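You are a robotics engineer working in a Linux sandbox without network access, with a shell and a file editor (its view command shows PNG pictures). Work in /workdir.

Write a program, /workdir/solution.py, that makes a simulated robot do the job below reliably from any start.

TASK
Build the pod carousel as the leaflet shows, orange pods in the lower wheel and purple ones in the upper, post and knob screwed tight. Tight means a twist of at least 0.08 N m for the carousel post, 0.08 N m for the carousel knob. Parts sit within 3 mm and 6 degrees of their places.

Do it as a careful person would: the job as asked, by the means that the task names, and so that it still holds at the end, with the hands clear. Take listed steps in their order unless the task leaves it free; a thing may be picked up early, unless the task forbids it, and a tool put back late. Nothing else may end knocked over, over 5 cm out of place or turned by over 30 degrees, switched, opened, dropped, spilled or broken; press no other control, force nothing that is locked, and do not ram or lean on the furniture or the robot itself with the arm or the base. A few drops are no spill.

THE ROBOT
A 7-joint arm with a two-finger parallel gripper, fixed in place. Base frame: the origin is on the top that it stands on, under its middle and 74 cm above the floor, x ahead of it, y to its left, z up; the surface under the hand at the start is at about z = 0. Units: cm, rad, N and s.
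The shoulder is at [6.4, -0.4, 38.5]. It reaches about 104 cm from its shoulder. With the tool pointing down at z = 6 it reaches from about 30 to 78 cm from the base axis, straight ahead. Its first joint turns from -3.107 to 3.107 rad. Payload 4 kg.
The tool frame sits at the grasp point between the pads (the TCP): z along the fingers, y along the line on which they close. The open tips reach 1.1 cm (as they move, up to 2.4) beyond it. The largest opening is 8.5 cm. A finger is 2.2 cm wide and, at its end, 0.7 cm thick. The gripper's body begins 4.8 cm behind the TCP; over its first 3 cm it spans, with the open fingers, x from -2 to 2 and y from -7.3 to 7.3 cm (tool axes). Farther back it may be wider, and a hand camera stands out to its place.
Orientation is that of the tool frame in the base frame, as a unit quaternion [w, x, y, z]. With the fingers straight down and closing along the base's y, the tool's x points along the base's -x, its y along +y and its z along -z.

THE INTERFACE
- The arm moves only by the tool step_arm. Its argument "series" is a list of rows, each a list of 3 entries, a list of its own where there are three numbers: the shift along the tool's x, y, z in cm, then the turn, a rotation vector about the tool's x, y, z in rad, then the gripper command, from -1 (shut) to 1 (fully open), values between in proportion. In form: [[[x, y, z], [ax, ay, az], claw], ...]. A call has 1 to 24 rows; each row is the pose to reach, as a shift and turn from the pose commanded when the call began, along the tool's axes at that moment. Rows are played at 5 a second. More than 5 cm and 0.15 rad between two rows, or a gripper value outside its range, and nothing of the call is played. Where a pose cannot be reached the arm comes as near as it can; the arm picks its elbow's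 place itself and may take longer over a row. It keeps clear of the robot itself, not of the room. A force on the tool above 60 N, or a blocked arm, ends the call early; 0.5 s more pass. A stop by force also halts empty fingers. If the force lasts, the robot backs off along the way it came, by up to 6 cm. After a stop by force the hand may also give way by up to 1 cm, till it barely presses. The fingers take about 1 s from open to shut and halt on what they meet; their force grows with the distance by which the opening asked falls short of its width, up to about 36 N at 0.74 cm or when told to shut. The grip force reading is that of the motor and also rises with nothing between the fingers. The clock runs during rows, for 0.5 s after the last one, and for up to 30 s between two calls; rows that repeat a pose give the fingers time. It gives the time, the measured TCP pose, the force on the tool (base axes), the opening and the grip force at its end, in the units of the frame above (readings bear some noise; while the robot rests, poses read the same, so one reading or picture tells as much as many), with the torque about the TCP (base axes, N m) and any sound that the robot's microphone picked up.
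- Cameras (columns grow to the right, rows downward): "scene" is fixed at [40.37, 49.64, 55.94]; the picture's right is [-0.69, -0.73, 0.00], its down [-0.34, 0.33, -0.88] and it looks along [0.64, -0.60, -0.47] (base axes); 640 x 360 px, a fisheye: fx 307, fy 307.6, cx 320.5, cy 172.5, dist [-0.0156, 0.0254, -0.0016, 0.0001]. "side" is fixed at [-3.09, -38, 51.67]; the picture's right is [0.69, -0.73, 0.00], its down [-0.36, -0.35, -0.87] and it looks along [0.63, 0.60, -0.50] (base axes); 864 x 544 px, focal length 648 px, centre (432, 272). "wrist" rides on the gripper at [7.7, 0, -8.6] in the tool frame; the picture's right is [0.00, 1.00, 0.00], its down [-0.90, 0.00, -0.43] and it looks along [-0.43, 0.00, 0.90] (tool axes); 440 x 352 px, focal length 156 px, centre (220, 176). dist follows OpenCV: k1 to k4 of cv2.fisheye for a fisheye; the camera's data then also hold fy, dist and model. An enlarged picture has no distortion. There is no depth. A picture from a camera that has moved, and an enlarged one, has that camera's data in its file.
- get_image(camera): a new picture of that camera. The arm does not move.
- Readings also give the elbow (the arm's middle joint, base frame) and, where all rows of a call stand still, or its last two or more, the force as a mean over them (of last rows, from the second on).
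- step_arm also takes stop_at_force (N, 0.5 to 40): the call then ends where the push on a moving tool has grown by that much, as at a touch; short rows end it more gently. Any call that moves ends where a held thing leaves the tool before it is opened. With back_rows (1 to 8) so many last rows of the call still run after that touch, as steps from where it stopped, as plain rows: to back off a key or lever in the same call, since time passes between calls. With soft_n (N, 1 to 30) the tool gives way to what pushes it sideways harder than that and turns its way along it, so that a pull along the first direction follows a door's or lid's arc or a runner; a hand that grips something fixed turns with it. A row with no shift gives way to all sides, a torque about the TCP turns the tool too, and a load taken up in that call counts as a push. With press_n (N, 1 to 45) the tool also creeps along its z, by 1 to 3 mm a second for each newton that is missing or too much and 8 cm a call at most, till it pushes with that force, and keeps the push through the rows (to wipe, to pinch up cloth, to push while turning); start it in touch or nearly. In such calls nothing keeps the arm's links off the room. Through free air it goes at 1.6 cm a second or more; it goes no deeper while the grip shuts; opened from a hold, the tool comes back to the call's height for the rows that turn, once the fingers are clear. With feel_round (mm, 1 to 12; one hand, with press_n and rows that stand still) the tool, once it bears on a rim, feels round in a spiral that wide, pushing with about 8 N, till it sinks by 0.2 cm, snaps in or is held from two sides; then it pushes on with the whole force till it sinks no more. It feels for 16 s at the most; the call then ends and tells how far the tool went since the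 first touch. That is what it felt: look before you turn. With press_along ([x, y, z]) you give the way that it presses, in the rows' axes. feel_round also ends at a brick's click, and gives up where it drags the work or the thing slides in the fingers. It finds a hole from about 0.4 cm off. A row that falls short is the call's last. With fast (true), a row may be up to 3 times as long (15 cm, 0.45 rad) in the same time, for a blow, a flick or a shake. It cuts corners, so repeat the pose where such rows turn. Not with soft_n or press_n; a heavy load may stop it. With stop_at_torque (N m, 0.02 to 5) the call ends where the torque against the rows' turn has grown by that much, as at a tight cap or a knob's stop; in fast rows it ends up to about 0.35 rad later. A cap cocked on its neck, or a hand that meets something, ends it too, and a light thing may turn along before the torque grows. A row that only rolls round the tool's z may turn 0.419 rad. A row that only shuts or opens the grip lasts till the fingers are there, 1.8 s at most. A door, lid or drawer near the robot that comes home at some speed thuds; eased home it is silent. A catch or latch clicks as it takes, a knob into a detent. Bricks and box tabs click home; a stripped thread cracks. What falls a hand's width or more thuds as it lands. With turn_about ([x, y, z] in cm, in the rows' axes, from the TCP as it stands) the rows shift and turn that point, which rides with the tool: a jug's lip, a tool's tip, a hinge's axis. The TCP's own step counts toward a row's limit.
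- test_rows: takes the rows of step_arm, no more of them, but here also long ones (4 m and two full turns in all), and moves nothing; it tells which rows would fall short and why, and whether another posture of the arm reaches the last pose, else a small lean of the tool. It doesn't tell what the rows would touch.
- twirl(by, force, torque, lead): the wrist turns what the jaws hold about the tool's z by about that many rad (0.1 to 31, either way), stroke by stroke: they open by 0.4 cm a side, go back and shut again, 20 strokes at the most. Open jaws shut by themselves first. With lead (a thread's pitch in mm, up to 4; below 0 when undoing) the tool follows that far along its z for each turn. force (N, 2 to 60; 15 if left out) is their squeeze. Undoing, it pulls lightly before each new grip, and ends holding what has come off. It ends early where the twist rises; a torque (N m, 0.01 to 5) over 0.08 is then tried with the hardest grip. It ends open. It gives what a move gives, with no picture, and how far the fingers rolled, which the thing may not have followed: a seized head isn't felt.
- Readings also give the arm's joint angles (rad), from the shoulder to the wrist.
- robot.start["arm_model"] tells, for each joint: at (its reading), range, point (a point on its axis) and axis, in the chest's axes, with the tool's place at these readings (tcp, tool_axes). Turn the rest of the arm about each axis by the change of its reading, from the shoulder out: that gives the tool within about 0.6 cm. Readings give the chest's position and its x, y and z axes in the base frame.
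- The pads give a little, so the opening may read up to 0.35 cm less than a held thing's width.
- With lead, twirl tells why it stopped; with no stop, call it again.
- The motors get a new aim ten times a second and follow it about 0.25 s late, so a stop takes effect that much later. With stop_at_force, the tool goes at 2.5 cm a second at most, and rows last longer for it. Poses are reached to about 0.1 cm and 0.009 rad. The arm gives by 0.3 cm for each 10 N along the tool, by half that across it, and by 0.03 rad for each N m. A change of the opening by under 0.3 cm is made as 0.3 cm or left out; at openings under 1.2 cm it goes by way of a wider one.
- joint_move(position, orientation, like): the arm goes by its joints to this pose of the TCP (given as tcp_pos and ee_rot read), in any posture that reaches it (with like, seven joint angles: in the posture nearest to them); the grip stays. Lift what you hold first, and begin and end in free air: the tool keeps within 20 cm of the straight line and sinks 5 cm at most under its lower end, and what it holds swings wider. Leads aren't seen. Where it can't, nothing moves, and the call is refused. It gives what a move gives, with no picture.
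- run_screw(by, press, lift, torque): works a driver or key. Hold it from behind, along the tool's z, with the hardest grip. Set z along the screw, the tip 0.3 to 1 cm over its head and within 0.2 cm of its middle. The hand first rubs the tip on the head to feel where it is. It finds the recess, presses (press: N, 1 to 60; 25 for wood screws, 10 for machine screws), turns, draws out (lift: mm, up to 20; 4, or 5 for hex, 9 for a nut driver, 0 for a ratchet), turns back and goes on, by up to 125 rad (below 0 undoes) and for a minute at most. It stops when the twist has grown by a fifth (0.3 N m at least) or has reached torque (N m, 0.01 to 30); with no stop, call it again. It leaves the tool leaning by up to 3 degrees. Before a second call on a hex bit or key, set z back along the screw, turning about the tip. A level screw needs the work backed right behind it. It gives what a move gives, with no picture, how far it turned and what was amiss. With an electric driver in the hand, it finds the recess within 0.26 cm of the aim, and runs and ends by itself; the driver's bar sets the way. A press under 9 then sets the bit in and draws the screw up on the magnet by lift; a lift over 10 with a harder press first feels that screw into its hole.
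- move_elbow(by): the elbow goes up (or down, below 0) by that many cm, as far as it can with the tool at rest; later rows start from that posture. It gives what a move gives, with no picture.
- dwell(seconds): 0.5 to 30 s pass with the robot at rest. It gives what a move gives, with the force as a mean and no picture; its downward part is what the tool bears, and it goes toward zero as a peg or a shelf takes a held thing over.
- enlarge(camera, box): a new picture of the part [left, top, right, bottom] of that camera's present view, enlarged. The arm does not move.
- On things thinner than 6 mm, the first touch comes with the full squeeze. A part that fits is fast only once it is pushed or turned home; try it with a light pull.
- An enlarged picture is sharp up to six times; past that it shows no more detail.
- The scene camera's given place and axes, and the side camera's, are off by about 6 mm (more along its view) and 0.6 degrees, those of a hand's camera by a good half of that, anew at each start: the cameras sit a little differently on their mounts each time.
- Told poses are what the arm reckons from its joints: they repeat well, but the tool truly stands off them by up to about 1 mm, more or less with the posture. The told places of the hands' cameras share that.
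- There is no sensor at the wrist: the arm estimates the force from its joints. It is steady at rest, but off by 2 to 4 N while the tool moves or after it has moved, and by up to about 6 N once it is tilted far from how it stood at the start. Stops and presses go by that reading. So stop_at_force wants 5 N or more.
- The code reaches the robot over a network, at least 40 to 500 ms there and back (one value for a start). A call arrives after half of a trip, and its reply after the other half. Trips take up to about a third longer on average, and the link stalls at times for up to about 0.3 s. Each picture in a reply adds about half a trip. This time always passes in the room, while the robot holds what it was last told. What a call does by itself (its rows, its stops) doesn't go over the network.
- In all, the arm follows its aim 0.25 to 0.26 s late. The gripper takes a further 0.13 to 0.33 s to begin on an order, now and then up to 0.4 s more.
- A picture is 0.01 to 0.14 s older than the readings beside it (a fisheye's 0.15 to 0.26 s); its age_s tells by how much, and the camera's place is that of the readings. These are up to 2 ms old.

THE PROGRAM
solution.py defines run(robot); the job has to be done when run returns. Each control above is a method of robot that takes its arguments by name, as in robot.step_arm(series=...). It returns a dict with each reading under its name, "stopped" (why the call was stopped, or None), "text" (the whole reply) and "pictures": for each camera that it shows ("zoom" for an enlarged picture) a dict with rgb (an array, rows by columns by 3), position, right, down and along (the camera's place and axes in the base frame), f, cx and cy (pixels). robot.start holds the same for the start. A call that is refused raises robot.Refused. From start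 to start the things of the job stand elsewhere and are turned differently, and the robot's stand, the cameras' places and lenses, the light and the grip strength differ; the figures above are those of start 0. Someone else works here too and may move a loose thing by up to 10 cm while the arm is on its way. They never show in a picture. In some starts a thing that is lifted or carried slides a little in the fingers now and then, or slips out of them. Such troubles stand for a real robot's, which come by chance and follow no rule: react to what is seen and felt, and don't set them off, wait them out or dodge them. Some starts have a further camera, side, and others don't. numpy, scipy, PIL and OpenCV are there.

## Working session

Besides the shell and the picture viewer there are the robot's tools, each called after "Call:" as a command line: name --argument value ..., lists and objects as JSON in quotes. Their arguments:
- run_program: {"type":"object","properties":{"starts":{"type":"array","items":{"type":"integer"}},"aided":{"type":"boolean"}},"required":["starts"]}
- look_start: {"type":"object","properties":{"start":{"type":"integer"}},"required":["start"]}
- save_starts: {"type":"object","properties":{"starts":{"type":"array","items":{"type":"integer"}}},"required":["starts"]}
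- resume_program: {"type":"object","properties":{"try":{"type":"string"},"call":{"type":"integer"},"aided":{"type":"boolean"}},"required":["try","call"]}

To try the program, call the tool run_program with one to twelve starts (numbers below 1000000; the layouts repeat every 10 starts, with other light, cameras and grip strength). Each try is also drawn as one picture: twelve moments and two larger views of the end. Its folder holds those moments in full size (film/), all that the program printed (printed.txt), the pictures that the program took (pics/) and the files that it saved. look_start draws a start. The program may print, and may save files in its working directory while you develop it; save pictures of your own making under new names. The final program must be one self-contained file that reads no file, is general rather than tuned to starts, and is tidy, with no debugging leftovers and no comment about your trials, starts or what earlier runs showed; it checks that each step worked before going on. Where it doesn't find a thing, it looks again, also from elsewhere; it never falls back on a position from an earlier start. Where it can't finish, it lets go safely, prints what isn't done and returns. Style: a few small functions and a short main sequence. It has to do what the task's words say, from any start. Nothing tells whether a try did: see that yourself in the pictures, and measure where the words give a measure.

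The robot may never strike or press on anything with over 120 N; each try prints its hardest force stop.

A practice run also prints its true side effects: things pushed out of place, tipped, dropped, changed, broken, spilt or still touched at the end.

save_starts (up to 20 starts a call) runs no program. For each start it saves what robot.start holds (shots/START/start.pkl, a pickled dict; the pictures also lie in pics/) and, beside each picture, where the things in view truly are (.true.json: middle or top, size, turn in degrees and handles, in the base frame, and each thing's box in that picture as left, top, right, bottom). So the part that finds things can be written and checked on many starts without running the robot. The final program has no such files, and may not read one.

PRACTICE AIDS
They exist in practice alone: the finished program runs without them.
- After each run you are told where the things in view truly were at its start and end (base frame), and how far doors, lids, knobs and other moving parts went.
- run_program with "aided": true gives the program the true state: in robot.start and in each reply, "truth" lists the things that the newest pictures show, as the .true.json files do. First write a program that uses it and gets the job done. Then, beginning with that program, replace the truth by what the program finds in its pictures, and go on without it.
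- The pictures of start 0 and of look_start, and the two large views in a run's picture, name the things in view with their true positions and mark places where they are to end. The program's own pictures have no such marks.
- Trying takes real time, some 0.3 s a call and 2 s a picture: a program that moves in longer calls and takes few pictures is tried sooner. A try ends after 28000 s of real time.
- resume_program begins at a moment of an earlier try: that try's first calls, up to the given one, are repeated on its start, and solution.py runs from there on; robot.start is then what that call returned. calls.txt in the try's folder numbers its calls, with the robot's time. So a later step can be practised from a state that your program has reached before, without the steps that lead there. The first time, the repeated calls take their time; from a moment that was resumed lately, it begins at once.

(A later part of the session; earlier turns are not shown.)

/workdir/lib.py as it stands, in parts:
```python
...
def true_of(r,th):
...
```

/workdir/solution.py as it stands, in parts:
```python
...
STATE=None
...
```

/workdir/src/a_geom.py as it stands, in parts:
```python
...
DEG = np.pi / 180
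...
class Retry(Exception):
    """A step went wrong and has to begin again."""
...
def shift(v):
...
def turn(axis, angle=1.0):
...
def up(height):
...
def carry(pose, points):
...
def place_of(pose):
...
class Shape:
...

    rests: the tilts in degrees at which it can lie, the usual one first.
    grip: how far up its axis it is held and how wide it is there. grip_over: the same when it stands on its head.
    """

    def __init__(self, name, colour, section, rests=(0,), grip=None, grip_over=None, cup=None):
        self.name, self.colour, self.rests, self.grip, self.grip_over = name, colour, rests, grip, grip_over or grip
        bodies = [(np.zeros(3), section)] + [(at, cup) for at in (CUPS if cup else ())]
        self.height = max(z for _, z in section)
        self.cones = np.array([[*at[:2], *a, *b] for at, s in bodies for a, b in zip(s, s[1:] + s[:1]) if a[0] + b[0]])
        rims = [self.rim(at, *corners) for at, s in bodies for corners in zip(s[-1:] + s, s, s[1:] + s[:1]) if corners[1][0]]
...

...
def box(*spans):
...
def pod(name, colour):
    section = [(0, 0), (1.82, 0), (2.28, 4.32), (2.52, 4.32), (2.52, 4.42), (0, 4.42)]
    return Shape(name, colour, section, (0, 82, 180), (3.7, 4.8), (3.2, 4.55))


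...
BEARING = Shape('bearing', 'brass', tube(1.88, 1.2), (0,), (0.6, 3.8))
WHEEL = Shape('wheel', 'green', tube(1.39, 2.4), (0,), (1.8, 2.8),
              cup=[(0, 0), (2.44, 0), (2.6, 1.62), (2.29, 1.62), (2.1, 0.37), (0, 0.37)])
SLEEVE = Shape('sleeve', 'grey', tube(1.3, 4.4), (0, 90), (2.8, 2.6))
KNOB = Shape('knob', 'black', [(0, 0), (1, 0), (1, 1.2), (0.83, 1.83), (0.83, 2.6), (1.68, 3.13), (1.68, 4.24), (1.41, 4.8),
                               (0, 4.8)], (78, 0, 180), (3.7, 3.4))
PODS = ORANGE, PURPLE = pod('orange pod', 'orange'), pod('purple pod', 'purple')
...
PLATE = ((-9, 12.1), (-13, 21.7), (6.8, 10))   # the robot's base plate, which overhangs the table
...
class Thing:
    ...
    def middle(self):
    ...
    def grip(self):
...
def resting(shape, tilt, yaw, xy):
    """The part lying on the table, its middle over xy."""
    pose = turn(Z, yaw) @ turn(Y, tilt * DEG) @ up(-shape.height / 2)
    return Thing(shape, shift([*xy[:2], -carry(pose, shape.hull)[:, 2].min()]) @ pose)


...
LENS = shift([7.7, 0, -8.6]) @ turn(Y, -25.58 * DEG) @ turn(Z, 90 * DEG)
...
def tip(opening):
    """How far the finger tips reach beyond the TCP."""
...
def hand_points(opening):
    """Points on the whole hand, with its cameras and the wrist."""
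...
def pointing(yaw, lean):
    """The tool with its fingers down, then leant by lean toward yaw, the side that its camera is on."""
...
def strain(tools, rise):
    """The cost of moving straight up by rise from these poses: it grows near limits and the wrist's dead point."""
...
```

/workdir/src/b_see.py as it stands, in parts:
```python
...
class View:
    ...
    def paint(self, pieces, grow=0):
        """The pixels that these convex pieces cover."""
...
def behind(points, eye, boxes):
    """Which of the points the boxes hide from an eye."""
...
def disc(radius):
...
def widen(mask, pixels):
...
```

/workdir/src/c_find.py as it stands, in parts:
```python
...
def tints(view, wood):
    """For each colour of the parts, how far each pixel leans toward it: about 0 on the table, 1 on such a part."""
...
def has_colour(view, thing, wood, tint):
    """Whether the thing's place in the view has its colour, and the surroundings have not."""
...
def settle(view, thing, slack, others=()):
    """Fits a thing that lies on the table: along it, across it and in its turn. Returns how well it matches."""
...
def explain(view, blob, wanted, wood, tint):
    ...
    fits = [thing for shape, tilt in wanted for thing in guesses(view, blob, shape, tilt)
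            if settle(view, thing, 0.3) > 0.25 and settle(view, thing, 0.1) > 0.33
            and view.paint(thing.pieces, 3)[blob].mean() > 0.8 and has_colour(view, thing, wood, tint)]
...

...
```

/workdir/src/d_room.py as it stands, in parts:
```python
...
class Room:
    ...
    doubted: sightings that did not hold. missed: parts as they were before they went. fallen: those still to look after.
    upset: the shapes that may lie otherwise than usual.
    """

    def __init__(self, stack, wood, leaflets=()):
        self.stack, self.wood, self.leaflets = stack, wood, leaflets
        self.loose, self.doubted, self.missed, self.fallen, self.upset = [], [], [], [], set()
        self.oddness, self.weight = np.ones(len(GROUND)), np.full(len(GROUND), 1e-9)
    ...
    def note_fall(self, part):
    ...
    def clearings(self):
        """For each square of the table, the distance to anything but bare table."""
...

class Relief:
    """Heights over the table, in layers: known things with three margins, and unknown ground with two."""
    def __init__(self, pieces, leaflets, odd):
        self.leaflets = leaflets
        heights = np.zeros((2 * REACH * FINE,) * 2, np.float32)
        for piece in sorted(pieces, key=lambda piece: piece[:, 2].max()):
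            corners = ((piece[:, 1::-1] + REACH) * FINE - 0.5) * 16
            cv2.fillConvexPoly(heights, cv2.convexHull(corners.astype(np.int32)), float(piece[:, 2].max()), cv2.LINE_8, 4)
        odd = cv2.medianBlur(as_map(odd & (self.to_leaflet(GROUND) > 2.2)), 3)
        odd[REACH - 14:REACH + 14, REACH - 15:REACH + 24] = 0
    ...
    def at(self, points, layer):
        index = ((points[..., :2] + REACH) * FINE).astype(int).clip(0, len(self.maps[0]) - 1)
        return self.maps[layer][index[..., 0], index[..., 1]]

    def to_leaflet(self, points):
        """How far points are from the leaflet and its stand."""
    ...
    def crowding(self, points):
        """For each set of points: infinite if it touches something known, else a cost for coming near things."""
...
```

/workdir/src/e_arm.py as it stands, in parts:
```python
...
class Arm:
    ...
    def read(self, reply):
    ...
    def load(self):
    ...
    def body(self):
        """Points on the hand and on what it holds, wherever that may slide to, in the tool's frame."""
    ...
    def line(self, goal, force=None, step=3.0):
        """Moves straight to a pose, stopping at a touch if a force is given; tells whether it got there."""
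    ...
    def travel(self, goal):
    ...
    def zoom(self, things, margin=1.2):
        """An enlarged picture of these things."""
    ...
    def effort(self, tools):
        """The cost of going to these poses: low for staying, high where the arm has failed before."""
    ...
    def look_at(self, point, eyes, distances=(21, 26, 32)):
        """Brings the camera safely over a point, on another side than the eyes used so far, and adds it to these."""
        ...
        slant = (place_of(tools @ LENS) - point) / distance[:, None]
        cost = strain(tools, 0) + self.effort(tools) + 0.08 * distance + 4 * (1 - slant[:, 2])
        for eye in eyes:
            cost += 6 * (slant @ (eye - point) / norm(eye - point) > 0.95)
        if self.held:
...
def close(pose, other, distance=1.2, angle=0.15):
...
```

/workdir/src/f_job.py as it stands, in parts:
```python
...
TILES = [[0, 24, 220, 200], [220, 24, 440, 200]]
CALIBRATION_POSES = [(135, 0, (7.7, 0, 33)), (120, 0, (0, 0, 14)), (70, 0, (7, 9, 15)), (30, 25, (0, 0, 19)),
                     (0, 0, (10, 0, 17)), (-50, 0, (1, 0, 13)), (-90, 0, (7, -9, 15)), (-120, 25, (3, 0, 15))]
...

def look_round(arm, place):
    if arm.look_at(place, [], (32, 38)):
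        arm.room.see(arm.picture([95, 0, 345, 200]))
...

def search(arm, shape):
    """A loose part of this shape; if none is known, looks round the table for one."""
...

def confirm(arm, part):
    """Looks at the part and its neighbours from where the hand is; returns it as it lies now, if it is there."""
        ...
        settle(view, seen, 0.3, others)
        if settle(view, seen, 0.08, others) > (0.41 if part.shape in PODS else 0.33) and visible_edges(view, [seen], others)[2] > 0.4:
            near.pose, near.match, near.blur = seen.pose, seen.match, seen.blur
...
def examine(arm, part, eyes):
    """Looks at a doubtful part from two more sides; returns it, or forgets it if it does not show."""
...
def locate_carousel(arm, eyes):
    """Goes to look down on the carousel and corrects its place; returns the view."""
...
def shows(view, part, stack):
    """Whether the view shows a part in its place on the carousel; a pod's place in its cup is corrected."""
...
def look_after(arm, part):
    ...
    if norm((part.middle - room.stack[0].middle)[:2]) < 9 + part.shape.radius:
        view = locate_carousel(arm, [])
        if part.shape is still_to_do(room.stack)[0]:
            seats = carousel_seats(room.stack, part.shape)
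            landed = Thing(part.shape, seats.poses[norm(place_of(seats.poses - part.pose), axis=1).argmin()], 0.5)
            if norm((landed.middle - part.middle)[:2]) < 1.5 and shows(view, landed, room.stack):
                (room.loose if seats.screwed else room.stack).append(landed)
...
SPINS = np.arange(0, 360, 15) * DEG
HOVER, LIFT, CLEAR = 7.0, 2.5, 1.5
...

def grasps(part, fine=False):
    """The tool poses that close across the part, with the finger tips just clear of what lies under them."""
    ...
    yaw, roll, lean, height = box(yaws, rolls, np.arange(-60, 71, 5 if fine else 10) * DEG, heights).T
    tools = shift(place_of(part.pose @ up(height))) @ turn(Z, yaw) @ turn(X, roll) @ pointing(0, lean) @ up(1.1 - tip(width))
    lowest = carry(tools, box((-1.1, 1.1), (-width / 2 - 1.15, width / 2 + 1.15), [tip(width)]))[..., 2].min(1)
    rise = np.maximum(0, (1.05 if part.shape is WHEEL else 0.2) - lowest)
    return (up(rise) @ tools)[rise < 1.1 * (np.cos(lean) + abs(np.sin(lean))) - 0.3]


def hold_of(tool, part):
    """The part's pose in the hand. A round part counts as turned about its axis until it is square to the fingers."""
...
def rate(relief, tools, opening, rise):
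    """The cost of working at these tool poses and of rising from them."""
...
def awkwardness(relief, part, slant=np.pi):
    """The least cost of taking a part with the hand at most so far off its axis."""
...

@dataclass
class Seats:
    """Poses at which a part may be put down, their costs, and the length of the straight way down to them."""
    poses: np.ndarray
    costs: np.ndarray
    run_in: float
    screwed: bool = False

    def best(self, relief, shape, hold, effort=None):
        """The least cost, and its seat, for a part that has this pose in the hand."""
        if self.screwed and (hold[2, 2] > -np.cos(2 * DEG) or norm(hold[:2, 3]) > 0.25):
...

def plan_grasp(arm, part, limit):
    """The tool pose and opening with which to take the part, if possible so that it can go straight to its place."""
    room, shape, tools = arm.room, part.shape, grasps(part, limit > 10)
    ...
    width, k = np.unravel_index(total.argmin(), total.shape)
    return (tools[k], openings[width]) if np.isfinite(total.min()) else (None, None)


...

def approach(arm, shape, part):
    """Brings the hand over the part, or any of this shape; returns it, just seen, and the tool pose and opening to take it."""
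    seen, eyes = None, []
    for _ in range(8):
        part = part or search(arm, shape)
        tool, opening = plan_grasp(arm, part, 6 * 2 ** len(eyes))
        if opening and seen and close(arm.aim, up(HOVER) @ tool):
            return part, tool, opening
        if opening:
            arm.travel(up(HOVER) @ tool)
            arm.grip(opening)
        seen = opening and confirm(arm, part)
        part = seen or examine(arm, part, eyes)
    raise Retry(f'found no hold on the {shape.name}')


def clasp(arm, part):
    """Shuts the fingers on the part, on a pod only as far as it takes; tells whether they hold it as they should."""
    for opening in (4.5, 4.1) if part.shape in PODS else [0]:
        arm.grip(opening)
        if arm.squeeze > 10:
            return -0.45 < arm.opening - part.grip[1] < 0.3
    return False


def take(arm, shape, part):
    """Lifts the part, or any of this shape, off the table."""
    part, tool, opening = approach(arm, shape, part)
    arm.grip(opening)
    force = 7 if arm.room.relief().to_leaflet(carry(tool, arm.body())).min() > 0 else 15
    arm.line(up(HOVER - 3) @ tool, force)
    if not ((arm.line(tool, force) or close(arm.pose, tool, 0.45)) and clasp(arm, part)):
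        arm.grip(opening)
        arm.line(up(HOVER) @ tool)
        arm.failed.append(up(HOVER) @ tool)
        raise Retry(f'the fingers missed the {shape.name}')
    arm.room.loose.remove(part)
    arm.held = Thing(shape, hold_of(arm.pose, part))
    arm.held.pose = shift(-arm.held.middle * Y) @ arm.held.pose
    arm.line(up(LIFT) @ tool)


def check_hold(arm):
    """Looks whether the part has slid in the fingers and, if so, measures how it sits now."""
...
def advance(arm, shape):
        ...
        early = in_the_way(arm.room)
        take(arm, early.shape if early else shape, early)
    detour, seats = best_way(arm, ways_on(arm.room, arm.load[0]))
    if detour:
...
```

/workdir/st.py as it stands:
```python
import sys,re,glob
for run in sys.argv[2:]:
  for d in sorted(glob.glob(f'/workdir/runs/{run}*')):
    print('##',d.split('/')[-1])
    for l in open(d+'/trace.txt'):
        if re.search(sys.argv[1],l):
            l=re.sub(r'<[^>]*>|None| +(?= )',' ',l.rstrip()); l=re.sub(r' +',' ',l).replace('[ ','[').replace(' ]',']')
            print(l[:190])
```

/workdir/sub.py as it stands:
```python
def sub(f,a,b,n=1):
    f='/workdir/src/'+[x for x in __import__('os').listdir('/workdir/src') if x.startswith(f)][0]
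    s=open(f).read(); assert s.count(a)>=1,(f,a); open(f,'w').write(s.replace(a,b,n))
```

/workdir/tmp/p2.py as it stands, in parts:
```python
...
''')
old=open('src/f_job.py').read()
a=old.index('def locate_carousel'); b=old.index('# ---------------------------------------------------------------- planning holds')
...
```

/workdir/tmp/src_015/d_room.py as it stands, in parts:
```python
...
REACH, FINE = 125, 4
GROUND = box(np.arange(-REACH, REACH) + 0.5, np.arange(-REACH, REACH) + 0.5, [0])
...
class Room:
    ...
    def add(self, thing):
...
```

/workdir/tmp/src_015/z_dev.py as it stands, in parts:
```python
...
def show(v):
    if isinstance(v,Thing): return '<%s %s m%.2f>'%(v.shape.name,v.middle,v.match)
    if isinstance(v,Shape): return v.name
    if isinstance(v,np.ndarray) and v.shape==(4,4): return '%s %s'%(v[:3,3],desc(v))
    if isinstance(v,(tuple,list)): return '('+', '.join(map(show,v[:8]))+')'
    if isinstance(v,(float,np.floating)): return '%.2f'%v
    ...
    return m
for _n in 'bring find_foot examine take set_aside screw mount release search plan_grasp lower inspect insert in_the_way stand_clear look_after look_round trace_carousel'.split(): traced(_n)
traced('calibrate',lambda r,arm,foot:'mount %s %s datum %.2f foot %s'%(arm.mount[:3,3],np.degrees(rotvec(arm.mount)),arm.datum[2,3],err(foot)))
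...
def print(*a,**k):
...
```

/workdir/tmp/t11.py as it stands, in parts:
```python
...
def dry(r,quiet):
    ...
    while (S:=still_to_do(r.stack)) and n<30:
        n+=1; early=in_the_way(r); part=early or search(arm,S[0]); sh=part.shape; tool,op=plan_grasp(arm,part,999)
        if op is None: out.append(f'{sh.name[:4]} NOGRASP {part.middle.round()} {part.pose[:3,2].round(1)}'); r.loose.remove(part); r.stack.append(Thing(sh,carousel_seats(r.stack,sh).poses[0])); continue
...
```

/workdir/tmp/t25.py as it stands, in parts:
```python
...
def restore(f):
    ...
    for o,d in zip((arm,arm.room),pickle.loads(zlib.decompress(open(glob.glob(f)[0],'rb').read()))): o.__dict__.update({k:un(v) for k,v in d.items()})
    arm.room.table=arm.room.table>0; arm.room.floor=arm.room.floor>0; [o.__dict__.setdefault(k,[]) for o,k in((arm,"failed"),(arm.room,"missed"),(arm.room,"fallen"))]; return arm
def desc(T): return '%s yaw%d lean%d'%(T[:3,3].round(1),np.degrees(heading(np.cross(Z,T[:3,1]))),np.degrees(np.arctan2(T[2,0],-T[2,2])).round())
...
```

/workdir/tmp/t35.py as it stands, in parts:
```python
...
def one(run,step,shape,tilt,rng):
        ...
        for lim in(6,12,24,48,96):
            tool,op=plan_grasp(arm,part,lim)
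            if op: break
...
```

```bash
cd /workdir; export OMP_NUM_THREADS=1; python - <<'E'
exec(open('sub.py').read())
sub('a',"""    grip: how far up its axis it is held and how wide it is there. grip_over: the same when it stands on its head.
""","""    grip: how far up its axis it is held and how wide it is there. grip_over: the same when it stands on its head.
    least: how well it has to match a picture to count as seen.
""")
sub('a',"grip=None, grip_over=None, cup=None):","grip=None, grip_over=None, least=0.33, cup=None):")
sub('a',"        self.height = max(z for _, z in section)\n","        self.height, self.least = max(z for _, z in section), least\n")
sub('a',"(3.7, 4.8), (3.2, 4.55))","(3.7, 4.8), (3.2, 4.55), least=0.42)")
sub('c',"settle(view, thing, 0.1) > 0.33","settle(view, thing, 0.1) > shape.least")
sub('f',"> (0.41 if part.shape in PODS else 0.33) and","> part.shape.least and")
E
cat > tmp/t43.py <<'E'
exec(open('/workdir/lib.py').read())
def stats(v,th):
    scale=v.focal/norm(th.middle-v.eye); mask=v.paint(th.pieces); around=widen(mask,scale)&~widen(mask,.3*scale)
    b=v.image[...,0]; return [round(float(x),2) for x in(np.median(b[mask])-np.median(b[around]),np.percentile(b[mask],90)-np.median(b[around]),np.percentile(b[mask],85)-np.percentile(b[mask],30))]
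G,B=[],[]
for run in sorted(glob.glob('runs/01[25]_*')):
    R=load(run[5:])
    for r in R.values():
        if r['step']>1 or r['load'] or r['pic']<12: continue
        F=[(m,things(L)[0]) for m,L,_ in r['fits'] if L[0][0]=='post' and len(L)==1 and m>.3]
        if not F: continue
        v=view_of(r); seen=[]
        for m,th in sorted(F,key=lambda f:-f[0]):
            if any(norm(th.middle-o)<7 for o in seen): continue
            seen.append(th.middle); t=true_of(r,th); e=norm(th.middle-t['centre']) if t else 99
            if e<1.5: G.append(stats(v,th)+[round(m,2)])
            elif e>8 and has_colour(v,th,r['wood'],tints(v,r['wood'])): B.append(stats(v,th)+[round(m,2),run[-2:],r['pic']])
G=np.array(G); print(len(G),np.percentile(G,[0,2,10,50],axis=0)); print(*B,sep='\n')
E
python tmp/t43.py | head -50
```

```text
Traceback (most recent call last):
  File "/workdir/tmp/t43.py", line 17, in <module>
    elif e>8 and has_colour(v,th,r['wood'],tints(v,r['wood'])): B.append(stats(v,th)+[round(m,2),run[-2:],r['pic']])
                                           ~~~~~^^^^^^^^^^^^^
  File "<string>", line 421, in tints
TypeError: 'NoneType' object is not subscriptable
```

```bash
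cd /workdir; export OMP_NUM_THREADS=1; sed -i "s/or r\['pic'\]<12: continue/or r['wood'] is None: continue/" tmp/t43.py; python tmp/t43.py | head -50
```

```text
136 [[-0.56  -0.16   0.16   0.34 ]
 [-0.523 -0.11   0.177  0.357]
 [-0.45  -0.05   0.25   0.39 ]
 [-0.225  0.23   0.46   0.48 ]]
[-0.33, 0.09, 0.51, 0.48, '35', 110]
[0.07, 0.75, 0.69, 0.36, '39', 25]
[0.39, 0.5, 0.17, 0.39, '39', 40]
[-0.04, 0.11, 0.28, 0.3, '39', 53]
[-0.67, 0.31, 0.89, 0.37, '42', 30]
[0.5, 1.11, 1.01, 0.32, '42', 30]
[-0.6, -0.27, 0.21, 0.32, '42', 32]
[-0.31, 0.7, 1.15, 0.3, '42', 47]
[-0.69, -0.27, 0.51, 0.36, '42', 52]
[-0.09, 0.43, 1.16, 0.32, '42', 68]
[-0.63, -0.04, 0.66, 0.42, '56', 27]
```

```bash
cd /workdir; export OMP_NUM_THREADS=1; python - <<'E'
exec(open('sub.py').read())
# relief with gaps
sub('d','''        self.leaflets = leaflets
        heights = np.zeros((2 * REACH * FINE,) * 2, np.float32)
        for piece in sorted(pieces, key=lambda piece: piece[:, 2].max()):
            corners = ((piece[:, 1::-1] + REACH) * FINE - 0.5) * 16
            cv2.fillConvexPoly(heights, cv2.convexHull(corners.astype(np.int32)), float(piece[:, 2].max()), cv2.LINE_8, 4)
        odd''','''        self.leaflets, heights = leaflets, tops(pieces)
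        odd''')
sub('d','''class Relief:''','''def tops(pieces):
    """A fine map of how high these convex pieces reach."""
    heights = np.zeros((2 * REACH * FINE,) * 2, np.float32)
    for piece in sorted(pieces, key=lambda piece: piece[:, 2].max()):
        corners = ((piece[:, 1::-1] + REACH) * FINE - 0.5) * 16
        cv2.fillConvexPoly(heights, cv2.convexHull(corners.astype(np.int32)), float(piece[:, 2].max()), cv2.LINE_8, 4)
    return heights


def lookup(heights, points):
    index = ((points[..., :2] + REACH) * FINE).astype(int).clip(0, len(heights) - 1)
    return heights[index[..., 0], index[..., 1]]


class Relief:''')
sub('d','''        index = ((points[..., :2] + REACH) * FINE).astype(int).clip(0, len(self.maps[0]) - 1)
        return self.maps[layer][index[..., 0], index[..., 1]]
''','''        return lookup(self.maps[layer], points)

    def sheltered(self, points):
        """Which points lie in the free space under something that overhangs."""
        floor = cv2.dilate(tops([piece for piece in self.pieces if piece[:, 2].min() < 3]), disc(0.3 * FINE))
        roof = 99 - cv2.dilate(tops([piece * [1, 1, -1] + 99 * Z for piece in self.pieces if piece[:, 2].min() >= 3]), disc(1.25 * FINE))
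        return (lookup(floor, points) + 0.1 < points[..., 2]) & (points[..., 2] + 0.4 < lookup(roof, points) % 99)
''')
sub('d',"self.leaflets, heights = leaflets, tops(pieces)","self.pieces, self.leaflets, heights = pieces, leaflets, tops(pieces)")
# look_at: plate hides
sub('e','''        cost = strain(tools, 0) + self.effort(tools) + 0.08 * distance + 4 * (1 - slant[:, 2])
''','''        cost = strain(tools, 0) + self.effort(tools) + 0.08 * distance + 4 * (1 - slant[:, 2])
        cost += sum(8 * behind(place_of(tools @ LENS), point * [1, 1, 0] + z * Z, [PLATE]) for z in (1, 3, 5))
''')
sub('f','''def look_round(arm, place):
    if arm.look_at(place, [], (32, 38)):''','''def look_round(arm, place):
    if arm.look_at(place, arm.room.eyes, (32, 38)):''')
sub('d',"    upset: the shapes that may lie otherwise than usual.\n","    upset: the shapes that may lie otherwise than usual. eyes: the places from which the table has been searched.\n")
sub('d',"self.loose, self.doubted, self.missed, self.fallen, self.upset = [], [], [], [], set()","self.loose, self.doubted, self.missed, self.fallen, self.eyes, self.upset = [], [], [], [], [], set()")
old=open('src/f_job.py').read(); i=old.index('def search'); j=old.index('def confirm')
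open('src/f_job.py','w').write(old[:i]+'''def places_to_search(room, shape):
    """Places all over the table, those near where such a part was last come first, and then the nooks under the robot."""
    places = GROUND[(room.clearings() > 4) & (norm(GROUND - room.stack[0].middle, axis=1) < 55)]
    while len(places) > 20:
        hints = [thing.middle for thing in room.missed + room.doubted if thing.shape is shape] or [room.stack[0].middle]
        place = places[KDTree(hints).query(places)[0].argmin()]
        yield place
        room.upset.add(shape)
        places = places[norm(places - place, axis=1) > 17]
    yield from NOOKS


def search(arm, shape):
    """The handiest loose part of this shape; if none is known, looks round the table for one."""
    room, places = arm.room, places_to_search(arm.room, shape)
    while not (parts := [thing for thing in room.loose if thing.shape is shape]):
        if (place := next(places, None)) is None:
            room.doubted.clear()
            raise Retry(f'no {shape.name} was found')
        look_round(arm, place)
    relief = room.relief()
    return max(parts, key=lambda part: part.match + (0.02 if shape in PODS else -0.002) * norm(part.middle)
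               - 9 * np.isinf(awkwardness(relief, part)))


'''+old[j:])
sub('f',"CALIBRATION_POSES =","NOOKS = np.array([(10, 9, 0), (8, 18, 0), (0, 18, 0), (10, -10, 0)])\nCALIBRATION_POSES =")
# look_after zoom
sub('f','''        view = locate_carousel(arm, [])
        if part.shape is still_to_do''','''        locate_carousel(arm, [])
        if part.shape is still_to_do''')
sub('f',"< 1.5 and shows(view, landed, room.stack):","< 1.5 and shows(arm.zoom([landed], 3), landed, room.stack):")
# pull
sub('f','''    tools = shift(place_of(part.pose @ up(height))) @ turn(Z, yaw) @ turn(X, roll) @ pointing(0, lean) @ up(1.1 - tip(width))
    lowest = carry(tools, box((-1.1, 1.1), (-width / 2 - 1.15, width / 2 + 1.15), [tip(width)]))[..., 2].min(1)
    rise = np.maximum(0, (1.05 if part.shape is WHEEL else 0.2) - lowest)
    return (up(rise) @ tools)[rise < 1.1 * (np.cos(lean) + abs(np.sin(lean))) - 0.3]
''','''    tools = shift(place_of(part.pose @ up(height))) @ turn(Z, yaw) @ turn(X, roll) @ pointing(0, lean) @ up(1.1 - tip(width))
    rise = np.maximum(0, (1.05 if part.shape is WHEEL else 0.2) - tips_level(tools, width))
    return (up(rise) @ tools)[rise < 1.1 * (np.cos(lean) + abs(np.sin(lean))) - 0.3]
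''')
sub('f','''def grasps(part, fine=False):''','''def tips_level(tools, width):
    return carry(tools, box((-1.1, 1.1), (-width / 2 - 1.15, width / 2 + 1.15), [tip(width)]))[..., 2].min(1)


def grasps(part, fine=False):''')
sub('f','''    return (tools[k], openings[width]) if np.isfinite(total.min()) else (None, None)
''','''    return Plan(tools[k], tools[k], openings[width]) if np.isfinite(total.min()) else None


def plan_pull(arm, part):
    """How to draw out a part that cannot be taken from above: the hand reaches in along the table and comes back with it."""
    relief, room, options = arm.room.relief(part), arm.room.clearings(), []
    yaw, lean, level, depth, length = box(SPINS, np.array([35, 50, 65]) * DEG, (0.2, 1.6), (0, 1), (9, 14)).T
    tools = shift(part.middle) @ turn(Z, yaw) @ shift(-np.outer(depth, X)) @ pointing(0, lean) @ up(1.1 - tip(part.grip[1]))
    tools = up(np.maximum(0, level - tips_level(tools, part.grip[1]))) @ tools
    backs = -length[:, None] * turn(Z, yaw)[:, :3, 0]
    opening = min(np.ptp(np.vstack(part.pieces), axis=0)[:2].max() + 1, 8)
    cost = rate(arm.room.relief(), shift(backs) @ tools, opening, HOVER) + strain(tools, 0) + level + 2 * depth
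    cost += arm.effort(shift(backs + HOVER * Z) @ tools) + 2 * np.maximum(6 - room[KDTree(GROUND).query(part.middle + backs)[1]], 0)
    some = np.isfinite(cost) & (level < 2 * part.middle[2] - 0.5)
    for share in (0, 0.25, 0.5, 0.75):
        points = carry((shift(share * backs) @ tools)[some], hand_points(round(opening, 1)))
        cost[some] += relief.crowding(points + 99 * Z * relief.sheltered(points)[..., None]) / 2
    k = np.where(some, cost, np.inf).argmin()
    return Plan(shift(backs[k]) @ tools[k], tools[k], opening) if some[k] and np.isfinite(cost[k]) else None
''')
sub('f','''def plan_grasp(arm, part, limit):
    """The tool pose and opening with which to take the part, if possible so that it can go straight to its place."""''','''@dataclass
class Plan:
    """Where the tool comes down, where it grips, and how far it is open."""
    entry: np.ndarray
    tool: np.ndarray
    opening: float


def plan_grasp(arm, part, limit):
    """How to take the part, if possible so that it can go straight to its place."""''')
old=open('src/f_job.py').read(); i=old.index('def approach'); j=old.index('def check_hold')
open('src/f_job.py','w').write(old[:i]+'''def approach(arm, shape, part):
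    """Brings the hand over the part, or any of this shape; returns it, just seen, and the plan to take it."""
    seen, eyes = None, []
    for _ in range(8):
        part = part or search(arm, shape)
        hemmed_in = np.isinf(awkwardness(arm.room.relief(), part))
        plan = hemmed_in and plan_pull(arm, part) or plan_grasp(arm, part, 6 * 2 ** len(eyes))
        if plan and seen and close(arm.aim, up(HOVER) @ plan.entry):
            return part, plan
        if plan:
            arm.travel(up(HOVER) @ plan.entry)
            arm.grip(plan.opening)
        seen = plan and confirm(arm, part)
        part = seen or examine(arm, part, eyes)
    raise Retry(f'found no hold on the {shape.name}')


def clasp(arm, part):
    """Shuts the fingers on the part, on a pod only as far as it takes; tells whether they hold it as they should."""
    for opening in (4.5, 4.1) if part.shape in PODS else [0]:
        arm.grip(opening)
        if arm.squeeze > 10:
            return -0.45 < arm.opening - part.grip[1] < 0.3
    return False


def pull_out(arm, part, plan):
    """Draws the part along the table to where the hand came down, and lets go of it."""
    arm.failed.append(arm.aim)
    if arm.line(plan.entry, 10):
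        arm.line(plan.tool, 10)
        clasp(arm, part)
        arm.line(plan.entry, 20)
    arm.grip(plan.opening)
    arm.line(up(HOVER) @ arm.aim)
    arm.room.note_fall(Thing(part.shape, plan.entry @ inv(plan.tool) @ part.pose))


def take(arm, part, plan):
    """Lifts the part off the table."""
    tool = plan.tool
    force = 7 if arm.room.relief().to_leaflet(carry(tool, arm.body())).min() > 0 else 15
    arm.line(up(HOVER - 3) @ tool, force)
    if not ((arm.line(tool, force) or close(arm.pose, tool, 0.45)) and clasp(arm, part)):
        arm.grip(plan.opening)
        arm.line(up(HOVER) @ tool)
        arm.failed.append(up(HOVER) @ tool)
        raise Retry(f'the fingers missed the {part.shape.name}')
    arm.room.loose.remove(part)
    arm.held = Thing(part.shape, hold_of(arm.pose, part))
    arm.held.pose = shift(-arm.held.middle * Y) @ arm.held.pose
    arm.line(up(LIFT) @ tool)


'''+old[j:])
sub('f','''        take(arm, early.shape if early else shape, early)
''','''        part, plan = approach(arm, early.shape if early else shape, early)
        arm.grip(plan.opening)
        if not close(plan.entry, plan.tool):
            return pull_out(arm, part, plan)
        take(arm, part, plan)
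''')
sub('z',"plan_grasp lower","plan_grasp plan_pull pull_out approach lower")
sub('z',"    if isinstance(v,Shape): return v.name\n","    if isinstance(v,Shape): return v.name\n    if isinstance(v,Plan): return show(v.tool)+' o%.1f'%v.opening+('' if close(v.entry,v.tool) else ' from %s'%v.entry[:3,3])\n")
E
sed -i 's/(arm.room,"fallen"))\]/(arm.room,"fallen"),(arm.room,"eyes"))]/' tmp/t25.py
sed -i 's/tool,op=plan_grasp(arm,part,999)/P=plan_grasp(arm,part,999); tool,op=(P.tool,P.opening) if P else (None,None)/' tmp/t11.py
sed -i 's/tool,op=plan_grasp(arm,part,lim)/P=plan_grasp(arm,part,lim); tool,op=(P.tool,P.opening) if P else (None,None)/' tmp/t35.py
cat > tmp/t44.py <<'E'
exec(open('lib.py').read())
rng=np.random.default_rng(int(sys.argv[1]))
arm=restore('runs/012_start34/state_6_*'); r=arm.room; print([ (t.shape.name[:3],t.middle[:2].round().tolist()) for t in r.loose+r.stack[:1]])
r.loose=[t for t in r.loose if t.shape is not ORANGE]
def test(p):
    r.loose.append(p); a=awkwardness(r.relief(),p); t0=time.time(); P=plan_pull(arm,p) if np.isinf(a) else None
    print(p.shape.name[:3],p.middle.round(1),p.pose[:3,2].round(1),'awk %.1f'%a,P and desc(P.tool)+' from %s o%.1f'%(P.entry[:2,3].round(),P.opening),'%.1fs'%(time.time()-t0)); r.loose.remove(p)
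for xy in((7.6,20.1),(9,17),(3,19),(12,14),(13,-9),(10,-12),(14.5,0)): test(resting(ORANGE,0,0,xy))
for k in range(14):
    a=rng.uniform(-1,1.5); p=resting(ORANGE,82,a+rng.uniform(-1,1)*3.14,14.4*np.array([np.cos(a),np.sin(a)])); test(p)
for k in range(10):
    a=rng.uniform(-3.1,3.1); sh,t,d=[(ORANGE,82,8.3),(BEARING,0,8),(KNOB,78,7.8),(SLEEVE,90,7.8),(ORANGE,180,8.6)][k%5]; p=resting(sh,t,rng.uniform(-1,1)*3.14,r.stack[0].middle[:2]+d*np.array([np.cos(a),np.sin(a)])); test(p)
E
python tmp/t44.py 0
```

```text
[('pur', [36.0, -22.0]), ('pur', [46.0, -29.0]), ('pur', [44.0, -16.0]), ('pur', [65.0, -38.0]), ('sle', [70.0, -21.0]), ('whe', [42.0, 14.0]), ('ora', [22.0, 1.0]), ('ora', [16.0, 16.0]), ('kno', [28.0, 5.0]), ('foo', [40.0, -4.0])]
ora [ 7.6 20.1  2.2] [0. 0. 1.] awk inf [ 8.1 20.9  2.7] yaw-120 lean65 from [13. 29.] o6.0 0.4s
ora [ 9.  17.   2.2] [0. 0. 1.] awk inf [10.8 17.   2.9] yaw180 lean50 from [25. 17.] o6.0 0.3s
ora [ 3.  19.   2.2] [0. 0. 1.] awk inf [ 3.2 19.9  2.7] yaw-105 lean65 from [ 6. 29.] o6.0 0.3s
ora [12.  14.   2.2] [0. 0. 1.] awk inf [12.6 14.   3.1] yaw180 lean35 from [22. 14.] o6.0 0.3s
ora [13.  -9.   2.2] [0. 0. 1.] awk inf [13.6 -9.   4. ] yaw180 lean35 from [28. -9.] o6.0 0.3s
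ora [ 10.  -12.    2.2] [0. 0. 1.] awk inf [ 10.7 -12.4   2.9] yaw150 lean50 from [ 23. -19.] o6.0 0.3s
ora [14.5  0.   2.2] [0. 0. 1.] awk 2.9 None 0.0s
ora [11.9  8.   2.2] [ 0.7 -0.7  0.1] awk inf [13.7  8.   2.9] yaw180 lean50 from [23.  8.] o7.2 0.2s
ora [  9.  -11.3   2.2] [-0.7  0.7  0.1] awk inf [ 10.5 -12.2   2.9] yaw150 lean50 from [ 23. -19.] o7.2 0.4s
ora [ 7.4 12.4  2.2] [-0.9 -0.5  0.1] awk inf None 0.2s
ora [12.5  7.1  2.2] [-0.4  0.9  0.1] awk inf [14.1  7.1  4. ] yaw180 lean35 from [23.  7.] o6.8 0.2s
ora [13.5  5.1  2.2] [-1.   0.   0.1] awk inf [14.3  5.3  3.8] yaw-165 lean50 from [23.  8.] o6.0 0.2s
ora [ 7.3 12.4  2.2] [-0.5 -0.9  0.1] awk inf None 0.3s
ora [ 6.  13.1  2.2] [-0.2 -1.   0.1] awk inf None 0.3s
ora [ 9.8 10.6  2.2] [ 0.3 -0.9  0.1] awk inf [11.6 10.6  2.9] yaw180 lean50 from [21. 11.] o6.7 0.2s
ora [ 5.8 13.2  2.2] [0.2 1.  0.1] awk inf None 0.3s
ora [13.9 -3.6  2.2] [ 0.7 -0.7  0.1] awk inf [15.5 -3.2  4. ] yaw-165 lean35 from [24. -1.] o7.2 0.2s
ora [  8.6 -11.5   2.2] [-1.   0.1  0.1] awk inf [ 10.2 -12.4   2.9] yaw150 lean50 from [ 22. -19.] o6.2 0.3s
ora [11.2  9.   2.2] [-0.   1.   0.1] awk inf [12.8  9.   4. ] yaw180 lean35 from [22.  9.] o6.0 0.2s
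ora [12.4  7.4  2.2] [ 1.  -0.2  0.1] awk inf [13.1  7.6  2.9] yaw-165 lean50 from [22. 10.] o6.3 0.2s
ora [ 1.1 14.4  2.2] [-0.2 -1.   0.1] awk inf None 0.2s
ora [43.1  3.8  2.2] [0.6 0.8 0.1] awk inf [43.1  4.4  4. ] yaw-90 lean35 from [43. 13.] o7.1 0.2s
bea [42.9  3.6  0.6] [0. 0. 1.] awk 2.5 None 0.0s
kno [34.8 -9.8  1.5] [0.2 1.  0.2] awk inf [ 33.9 -10.3   2.5] yaw29 lean50 from [ 22. -17.] o6.3 0.2s
sle [47.4 -2.6  1.3] [ 0.4 -0.9  0. ] awk inf [48.2 -2.4  2.8] yaw-165 lean35 from [57. -0.] o6.0 0.2s
ora [48.3 -4.6  2.2] [-0.  0. -1.] awk 2.1 None 0.0s
ora [32.3 -0.2  2.2] [ 0.6 -0.8  0.1] awk inf [31.4  1.4  2.9] yaw-59 lean50 from [24. 13.] o7.1 0.2s
bea [47.  -0.4  0.6] [0. 0. 1.] awk inf [47.5 -0.   2.7] yaw-150 lean35 from [55.  4.] o4.7 0.1s
kno [46.2  0.5  1.5] [ 0.5 -0.8  0.2] awk inf [46.7  1.   4.1] yaw-135 lean35 from [53.  7.] o6.3 0.2s
sle [45.8 -8.7  1.3] [-0.8  0.6  0. ] awk inf [46.5 -9.   4.2] yaw150 lean35 from [ 54. -14.] o6.0 0.2s
ora [ 38.7 -12.3   2.2] [ 0.  0. -1.] awk inf None 0.2s
```

```bash
cd /workdir; export OMP_NUM_THREADS=1; python - <<'E'
exec(open('sub.py').read())
sub('f',"(level < 2 * part.middle[2] - 0.5)","(level < part.middle[2])")
E
cat > tmp/x34.py <<'E'

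_undump=undump
def undump(b,arm):
    _undump(b,arm); arm.read(arm.robot.start); arm.aim=arm.pose; arm.claw=arm.opening/4.25-1; r=arm.room
    r.loose=[t for t in r.loose if t.shape not in (ORANGE,KNOB)]; r.table=r.table>0; r.floor=r.floor>0
    r.note_fall(resting(ORANGE,0,0,(21,1)))
E
sed -n 198,204p runs/012_start34/calls.txt | cut -c1-150; python build.py dev resume 012_start34 6 until 7 extra tmp/x34.py
```

```text
198 458.7 s step_arm
199 460.2 s step_arm
200 461.7 s step_arm
201 463.1 s step_arm
202 464.3 s step_arm
203 465.7 s joint_move
204 466.6 s step_arm
/workdir/runs/012_start34/state_6_call183.bin
```

Call:
resume_program --try "runs/012_start34" --call 201 --aided true

```text
start 34: the program crashed; ended at 463 s after 0 calls; force stops 0; side effects: none; picture: runs/016_start34/film.png
truly, at the start (base frame, cm): carousel foot middle [39.7, -3.9, 1.4], turned -42.0 degrees; brass bearing middle [12.6, 30.9, 0.6], turned 110.0 degrees; spacer sleeve middle [70.3, -21.2, 2.2], turned -7.0 degrees; pod wheel middle [41.7, 14.1, 1.2], turned 0.0 degrees; hazelnut coffee pod middle [21.6, 0.7, 2.2], turned 99.0 degrees; hazelnut coffee pod middle [15.9, 16.4, 2.2], turned -19.0 degrees; hazelnut coffee pod middle [32.4, 31.2, 2.2], turned 163.0 degrees; hazelnut coffee pod middle [22.3, 24.5, 2.2], turned 41.0 degrees; pod wheel middle [58.0, -2.1, 1.2], turned 0.0 degrees; espresso coffee pod middle [65.1, -38.3, 2.2], turned -39.0 degrees; espresso coffee pod middle [44.4, -16.6, 2.2], turned -157.0 degrees; espresso coffee pod middle [46.2, -28.9, 2.2], turned 22.0 degrees; espresso coffee pod middle [36.2, -22.1, 2.2], turned 82.0 degrees; carousel post middle [24.5, -14.0, 1.1], turned -59.0 degrees; carousel knob middle [28.4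, 4.6, 1.5], turned -121.0 degrees; carousel leaflet middle [63.9, 20.0, 13.3], turned -44.0 degrees
truly, at the end (base frame, cm): carousel foot middle [39.6, -3.8, 1.4], turned -45.0 degrees; brass bearing middle [39.6, -3.9, 3.8], turned 158.0 degrees; spacer sleeve middle [70.3, -21.2, 2.2], turned -7.0 degrees; pod wheel middle [41.7, 14.1, 1.2], turned 0.0 degrees; hazelnut coffee pod middle [12.9, 6.9, 2.1], turned -166.0 degrees; hazelnut coffee pod middle [7.6, 20.1, 2.2], turned -14.0 degrees; hazelnut coffee pod middle [44.4, -1.1, 7.0], turned 138.0 degrees; hazelnut coffee pod middle [42.5, -8.5, 7.0], turned -85.0 degrees; pod wheel middle [39.7, -3.8, 5.6], turned 30.0 degrees; espresso coffee pod middle [65.1, -38.3, 2.2], turned -39.0 degrees; espresso coffee pod middle [44.4, -16.6, 2.2], turned -157.0 degrees; espresso coffee pod middle [46.2, -28.9, 2.2], turned 22.0 degrees; espresso coffee pod middle [36.2, -22.1, 2.2], turned 82.0 degrees; carousel post middle [39.6, -3.8, 8.4], turned -92.0 degrees; carousel knob middle [31.0, 1.7, 1.5], turned -35.0 degrees
Traceback (most recent call last):
  File "solution.py", line 1694, in run
    crc=zlib.crc32(robot.start['pictures']['wrist']['rgb'].tobytes()); D.rng=np.random.default_rng(crc)
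                   ~~~~~~~~~~~~~~~~~~~~~~~^^^^^^^^^
KeyError: 'wrist'
```

```bash
cd /workdir; python - <<'E'
exec(open('sub.py').read())
sub('z',"crc=zlib.crc32(robot.start['pictures']['wrist']['rgb'].tobytes());","crc=0 if STATE else zlib.crc32(robot.start['pictures']['wrist']['rgb'].tobytes());")
E
python build.py dev resume 012_start34 6 until 7 extra tmp/x34.py
```

```text
/workdir/runs/012_start34/state_6_call183.bin
```

Call:
resume_program --try "runs/012_start34" --call 201 --aided true

```text
start 34: the program ran to its end; ended at 656 s after 94 calls; force stops 0; side effects: none; picture: runs/017_start34/film.png
truly, at the start (base frame, cm): carousel foot middle [39.7, -3.9, 1.4], turned -42.0 degrees; brass bearing middle [12.6, 30.9, 0.6], turned 110.0 degrees; spacer sleeve middle [70.3, -21.2, 2.2], turned -7.0 degrees; pod wheel middle [41.7, 14.1, 1.2], turned 0.0 degrees; hazelnut coffee pod middle [21.6, 0.7, 2.2], turned 99.0 degrees; hazelnut coffee pod middle [15.9, 16.4, 2.2], turned -19.0 degrees; hazelnut coffee pod middle [32.4, 31.2, 2.2], turned 163.0 degrees; hazelnut coffee pod middle [22.3, 24.5, 2.2], turned 41.0 degrees; pod wheel middle [58.0, -2.1, 1.2], turned 0.0 degrees; espresso coffee pod middle [65.1, -38.3, 2.2], turned -39.0 degrees; espresso coffee pod middle [44.4, -16.6, 2.2], turned -157.0 degrees; espresso coffee pod middle [46.2, -28.9, 2.2], turned 22.0 degrees; espresso coffee pod middle [36.2, -22.1, 2.2], turned 82.0 degrees; carousel post middle [24.5, -14.0, 1.1], turned -59.0 degrees; carousel knob middle [28.4, 4.6, 1.5], turned -121.0 degrees; carousel leaflet middle [63.9, 20.0, 13.3], turned -44.0 degrees
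truly, at the end (base frame, cm): carousel foot middle [39.6, -3.8, 1.4], turned -45.0 degrees; brass bearing middle [39.6, -3.9, 3.8], turned 158.0 degrees; spacer sleeve middle [70.3, -21.2, 2.2], turned -7.0 degrees; pod wheel middle [41.7, 14.1, 1.2], turned 0.0 degrees; hazelnut coffee pod middle [36.9, 0.7, 7.0], turned -14.0 degrees; hazelnut coffee pod middle [34.9, -6.6, 7.0], turned -61.0 degrees; hazelnut coffee pod middle [44.4, -1.2, 7.0], turned 137.0 degrees; hazelnut coffee pod middle [42.5, -8.6, 7.0], turned -86.0 degrees; pod wheel middle [39.7, -3.9, 5.6], turned 30.0 degrees; espresso coffee pod middle [65.1, -38.3, 2.2], turned -39.0 degrees; espresso coffee pod middle [44.4, -16.6, 2.2], turned -157.0 degrees; espresso coffee pod middle [46.2, -28.9, 2.2], turned 22.0 degrees; espresso coffee pod middle [36.2, -22.1, 2.2], turned 82.0 degrees; carousel post middle [39.6, -3.8, 8.4], turned -92.0 degrees; carousel knob middle [31.0, 1.7, 1.5], turned -35.0 degrees; carousel leaflet middle [63.9, 20.0, 13.3], turned -44.0 degrees
calls 277 pics 28 time 655.5 cpu 17
```

```bash
cd /workdir; python st.py 'PRINT|TRUTH|= search|= confirm|= plan_pull|pull_out|look_round|= lower|set_aside|STOP|stopped' 017_start34 | cut -c1-140; awk '/pull_out/{c=9} c&&c--' runs/017_start34/trace.txt | grep "\. step" | cut -c1-120
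```

```text
## 017_start34
183 0 look_round [21. 1. 0.]
186 465 = search 
186 465 = plan_pull [14.28 7.33 3.06] yaw180 lean35 o6.9 from [23.28 7.33 3.06]
190 479 = confirm pic4 m0.54 err[0.03 0.12 0.1] tilt 82/82
190 479 = plan_pull [14.53 7.02 3.06] yaw180 lean35 o6.6 from [23.53 7.02 3.06]
191 483 pull_out [14.53 7.02 3.06] yaw180 lean35 o6.6 from [23.53 7.02 3.06]
197 500 TRUTH hazelnut coffee pod [22.3, 6.9, 2.1] tilt 82 nearest known [12.9, 6.9, 2.1]
198 502 look_round [21.93 7.02 0.]
201 504 = search 
206 517 = confirm pic8 m0.38
209 521 = confirm pic10 m0.54 err[0.07 0.16 0.1] tilt 82/82
212 525 = confirm pic12 m0.35
216 530 = confirm pic14 m0.56 err[0.13 0.12 0.1] tilt 82/82
220 536 = confirm pic16 m0.44 err[-0.06 0.26 0.1] tilt 82/82
232 563 = lower 0.17
236 568 = search 
236 568 = plan_pull [7.32 21.19 2.64] yaw-120 lean65 o6.1 from [11.82 28.99 2.64]
243 591 = confirm pic21 m0.71 err[0.03 0.09 0.01] tilt 0/0
243 591 = plan_pull [8.1 21.01 2.65] yaw-120 lean65 o6.0 from [12.6 28.81 2.65]
244 594 pull_out [8.1 21.01 2.65] yaw-120 lean65 o6.0 from [12.6 28.81 2.65]
249 609 TRUTH hazelnut coffee pod [12.1, 27.9, 2.2] tilt 0 nearest known [7.6, 20.1, 2.2]
251 612 look_round [12.13 27.99 0.]
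255 617 = search 
259 627 = confirm pic25 m0.69 err[-0.04 0.06 0.01] tilt 0/0
273 651 = lower 0.09
277 656 PRINT calls 277 pics 28 time 655.5 cpu 17
192 486   . step_ stop_at_force=10 p [23.54  7.03  3.01] F [1.8 0.  1.8] o 6.6 g 0.1 
193 491   . step_ stop_at_force=10 p [14.52  7.03  3.08] F [2.2 0.4 3.4] o 6.6 g 0.1 
194 493   . step_  p [14.49  7.03  3.09] F [2.  1.9 2.6] o 4.55 g 1.8 
195 494   . step_  p [14.52  7.03  3.11] F [ 2.9 -0.4  3.5] o 4.49 g 19.7 
196 499   . step_ stop_at_force=20 p [23.54  6.99  3.11] F [0.6 1.7 3. ] o 4.49 g 19.3 
197 500   . step_  p [23.51  6.99  3.1 ] F [0.6 1.6 3. ] o 6.64 g 0.0 
198 502   . step_  p [23.55  7.02 10.13] F [1.6 0.3 1.7] o 6.64 g 0.0 
245 598   . step_ stop_at_force=10 p [12.61 28.79  2.66] F [1.4 1.  4.5] o 6.12 g 0.0 
246 602   . step_ stop_at_force=10 p [ 8.16 21.05  2.66] F [1.7 1.5 0.8] o 6.12 g 0.0 
247 604   . step_  p [ 8.14 21.04  2.66] F [1.6 1.5 1. ] o 4.51 g 0.1 
248 605   . step_  p [ 8.14 21.05  2.68] F [1.7 1.5 1.4] o 4.49 g 18.3 
249 609   . step_ stop_at_force=20 p [12.62 28.8   2.68] F [ 1.1 -0.9  1.5] o 4.49 g 18.2 
250 611   . step_  p [12.62 28.82  2.68] F [ 1.2 -1.   1.9] o 6.05 g 0.1 
251 612   . step_  p [12.64 28.79  9.69] F [ 1.5 -0.3  0.6] o 6.05 g 0.2 
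```

```bash
cd /workdir; export OMP_NUM_THREADS=1; python v.py 017_start34 3 480 8 10 12 14 16 17
```

```text
(no output)
```

View /workdir/tmp/a.png

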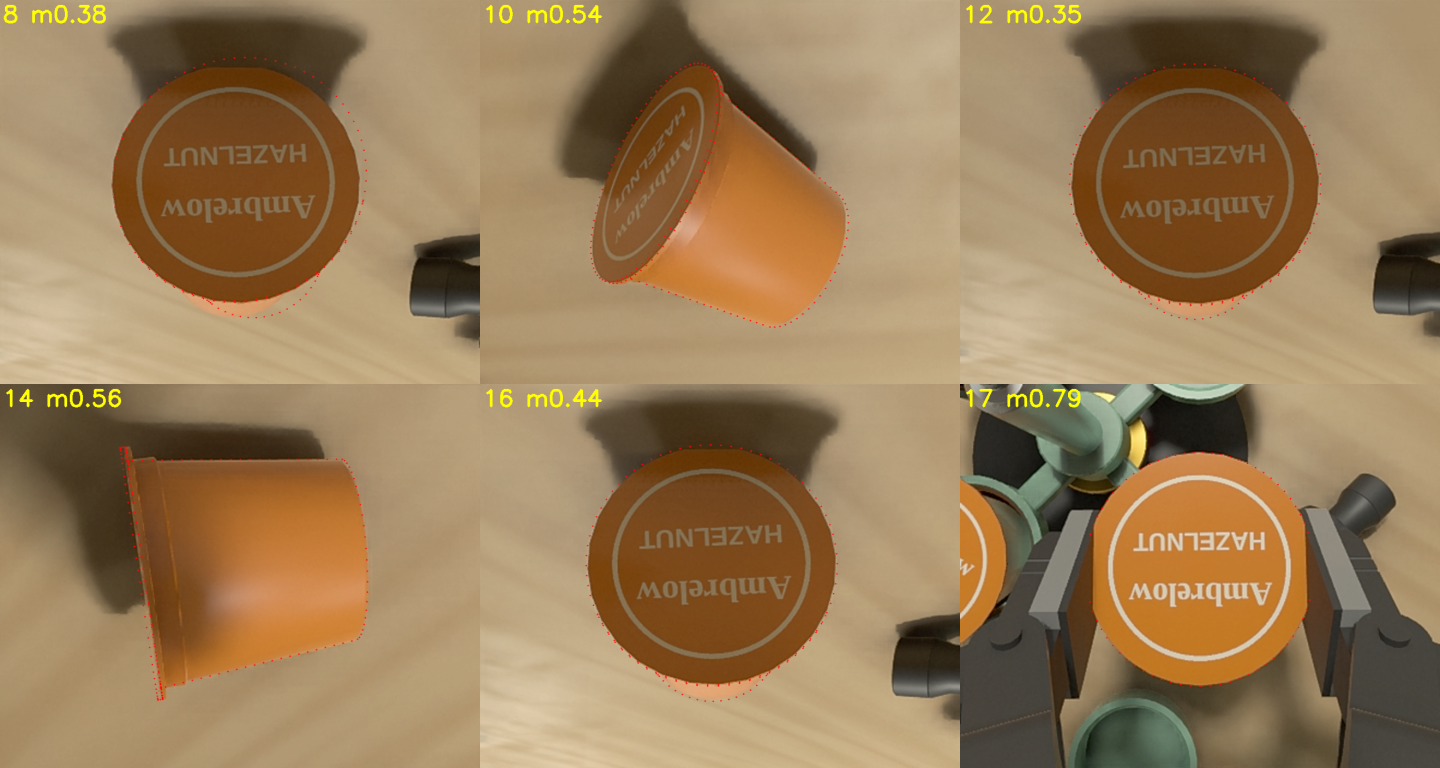

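```bash
cd /workdir; export OMP_NUM_THREADS=1; python - <<'E'
exec(open('sub.py').read())
sub('a','''    """The part lying on the table, its middle over xy."""
    pose = turn(Z, yaw) @ turn(Y, tilt * DEG) @ up(-shape.height / 2)
    return Thing(shape, shift([*xy[:2], -carry(pose, shape.hull)[:, 2].min()]) @ pose)
''','''    """The part lying on the table, its middle over xy. A pod on its side sinks a little, as its rim gives."""
    pose, sink = turn(Z, yaw) @ turn(Y, tilt * DEG) @ up(-shape.height / 2), 0.1 * (shape in PODS and tilt % 180 > 0)
    return Thing(shape, shift([*xy[:2], -carry(pose, shape.hull)[:, 2].min() - sink]) @ pose)
''')
sub('f','''    arm.room.note_fall(Thing(part.shape, plan.entry''','''    arm.room.loose.remove(part)
    arm.room.note_fall(Thing(part.shape, plan.entry''')
E
cat > tmp/x41.py <<'E'

_undump=undump
def undump(b,arm):
    _undump(b,arm); arm.read(arm.robot.start); arm.aim=arm.pose; arm.claw=arm.opening/4.25-1; r=arm.room
    r.loose=[t for t in r.loose if t.shape not in (ORANGE,KNOB)]; r.table=r.table>0; r.floor=r.floor>0
    r.note_fall(resting(ORANGE,0,0,(42,34)))
E
ls runs/015_start41/*.bin runs/015_start37/*.bin runs/015_start56/*.bin; python build.py dev resume 015_start41 6 until 7 extra tmp/x41.py
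```

```text
runs/015_start37/state_1_call45.bin
runs/015_start37/state_2_call109.bin
runs/015_start41/state_1_call46.bin
runs/015_start41/state_2_call97.bin
runs/015_start41/state_3_call133.bin
runs/015_start41/state_4_call154.bin
runs/015_start41/state_5_call175.bin
runs/015_start41/state_6_call218.bin
runs/015_start41/state_7_call301.bin
runs/015_start56/state_1_call45.bin
runs/015_start56/state_2_call91.bin
runs/015_start56/state_3_call121.bin
runs/015_start56/state_4_call143.bin
runs/015_start56/state_5_call164.bin
/workdir/runs/015_start41/state_6_call218.bin
```

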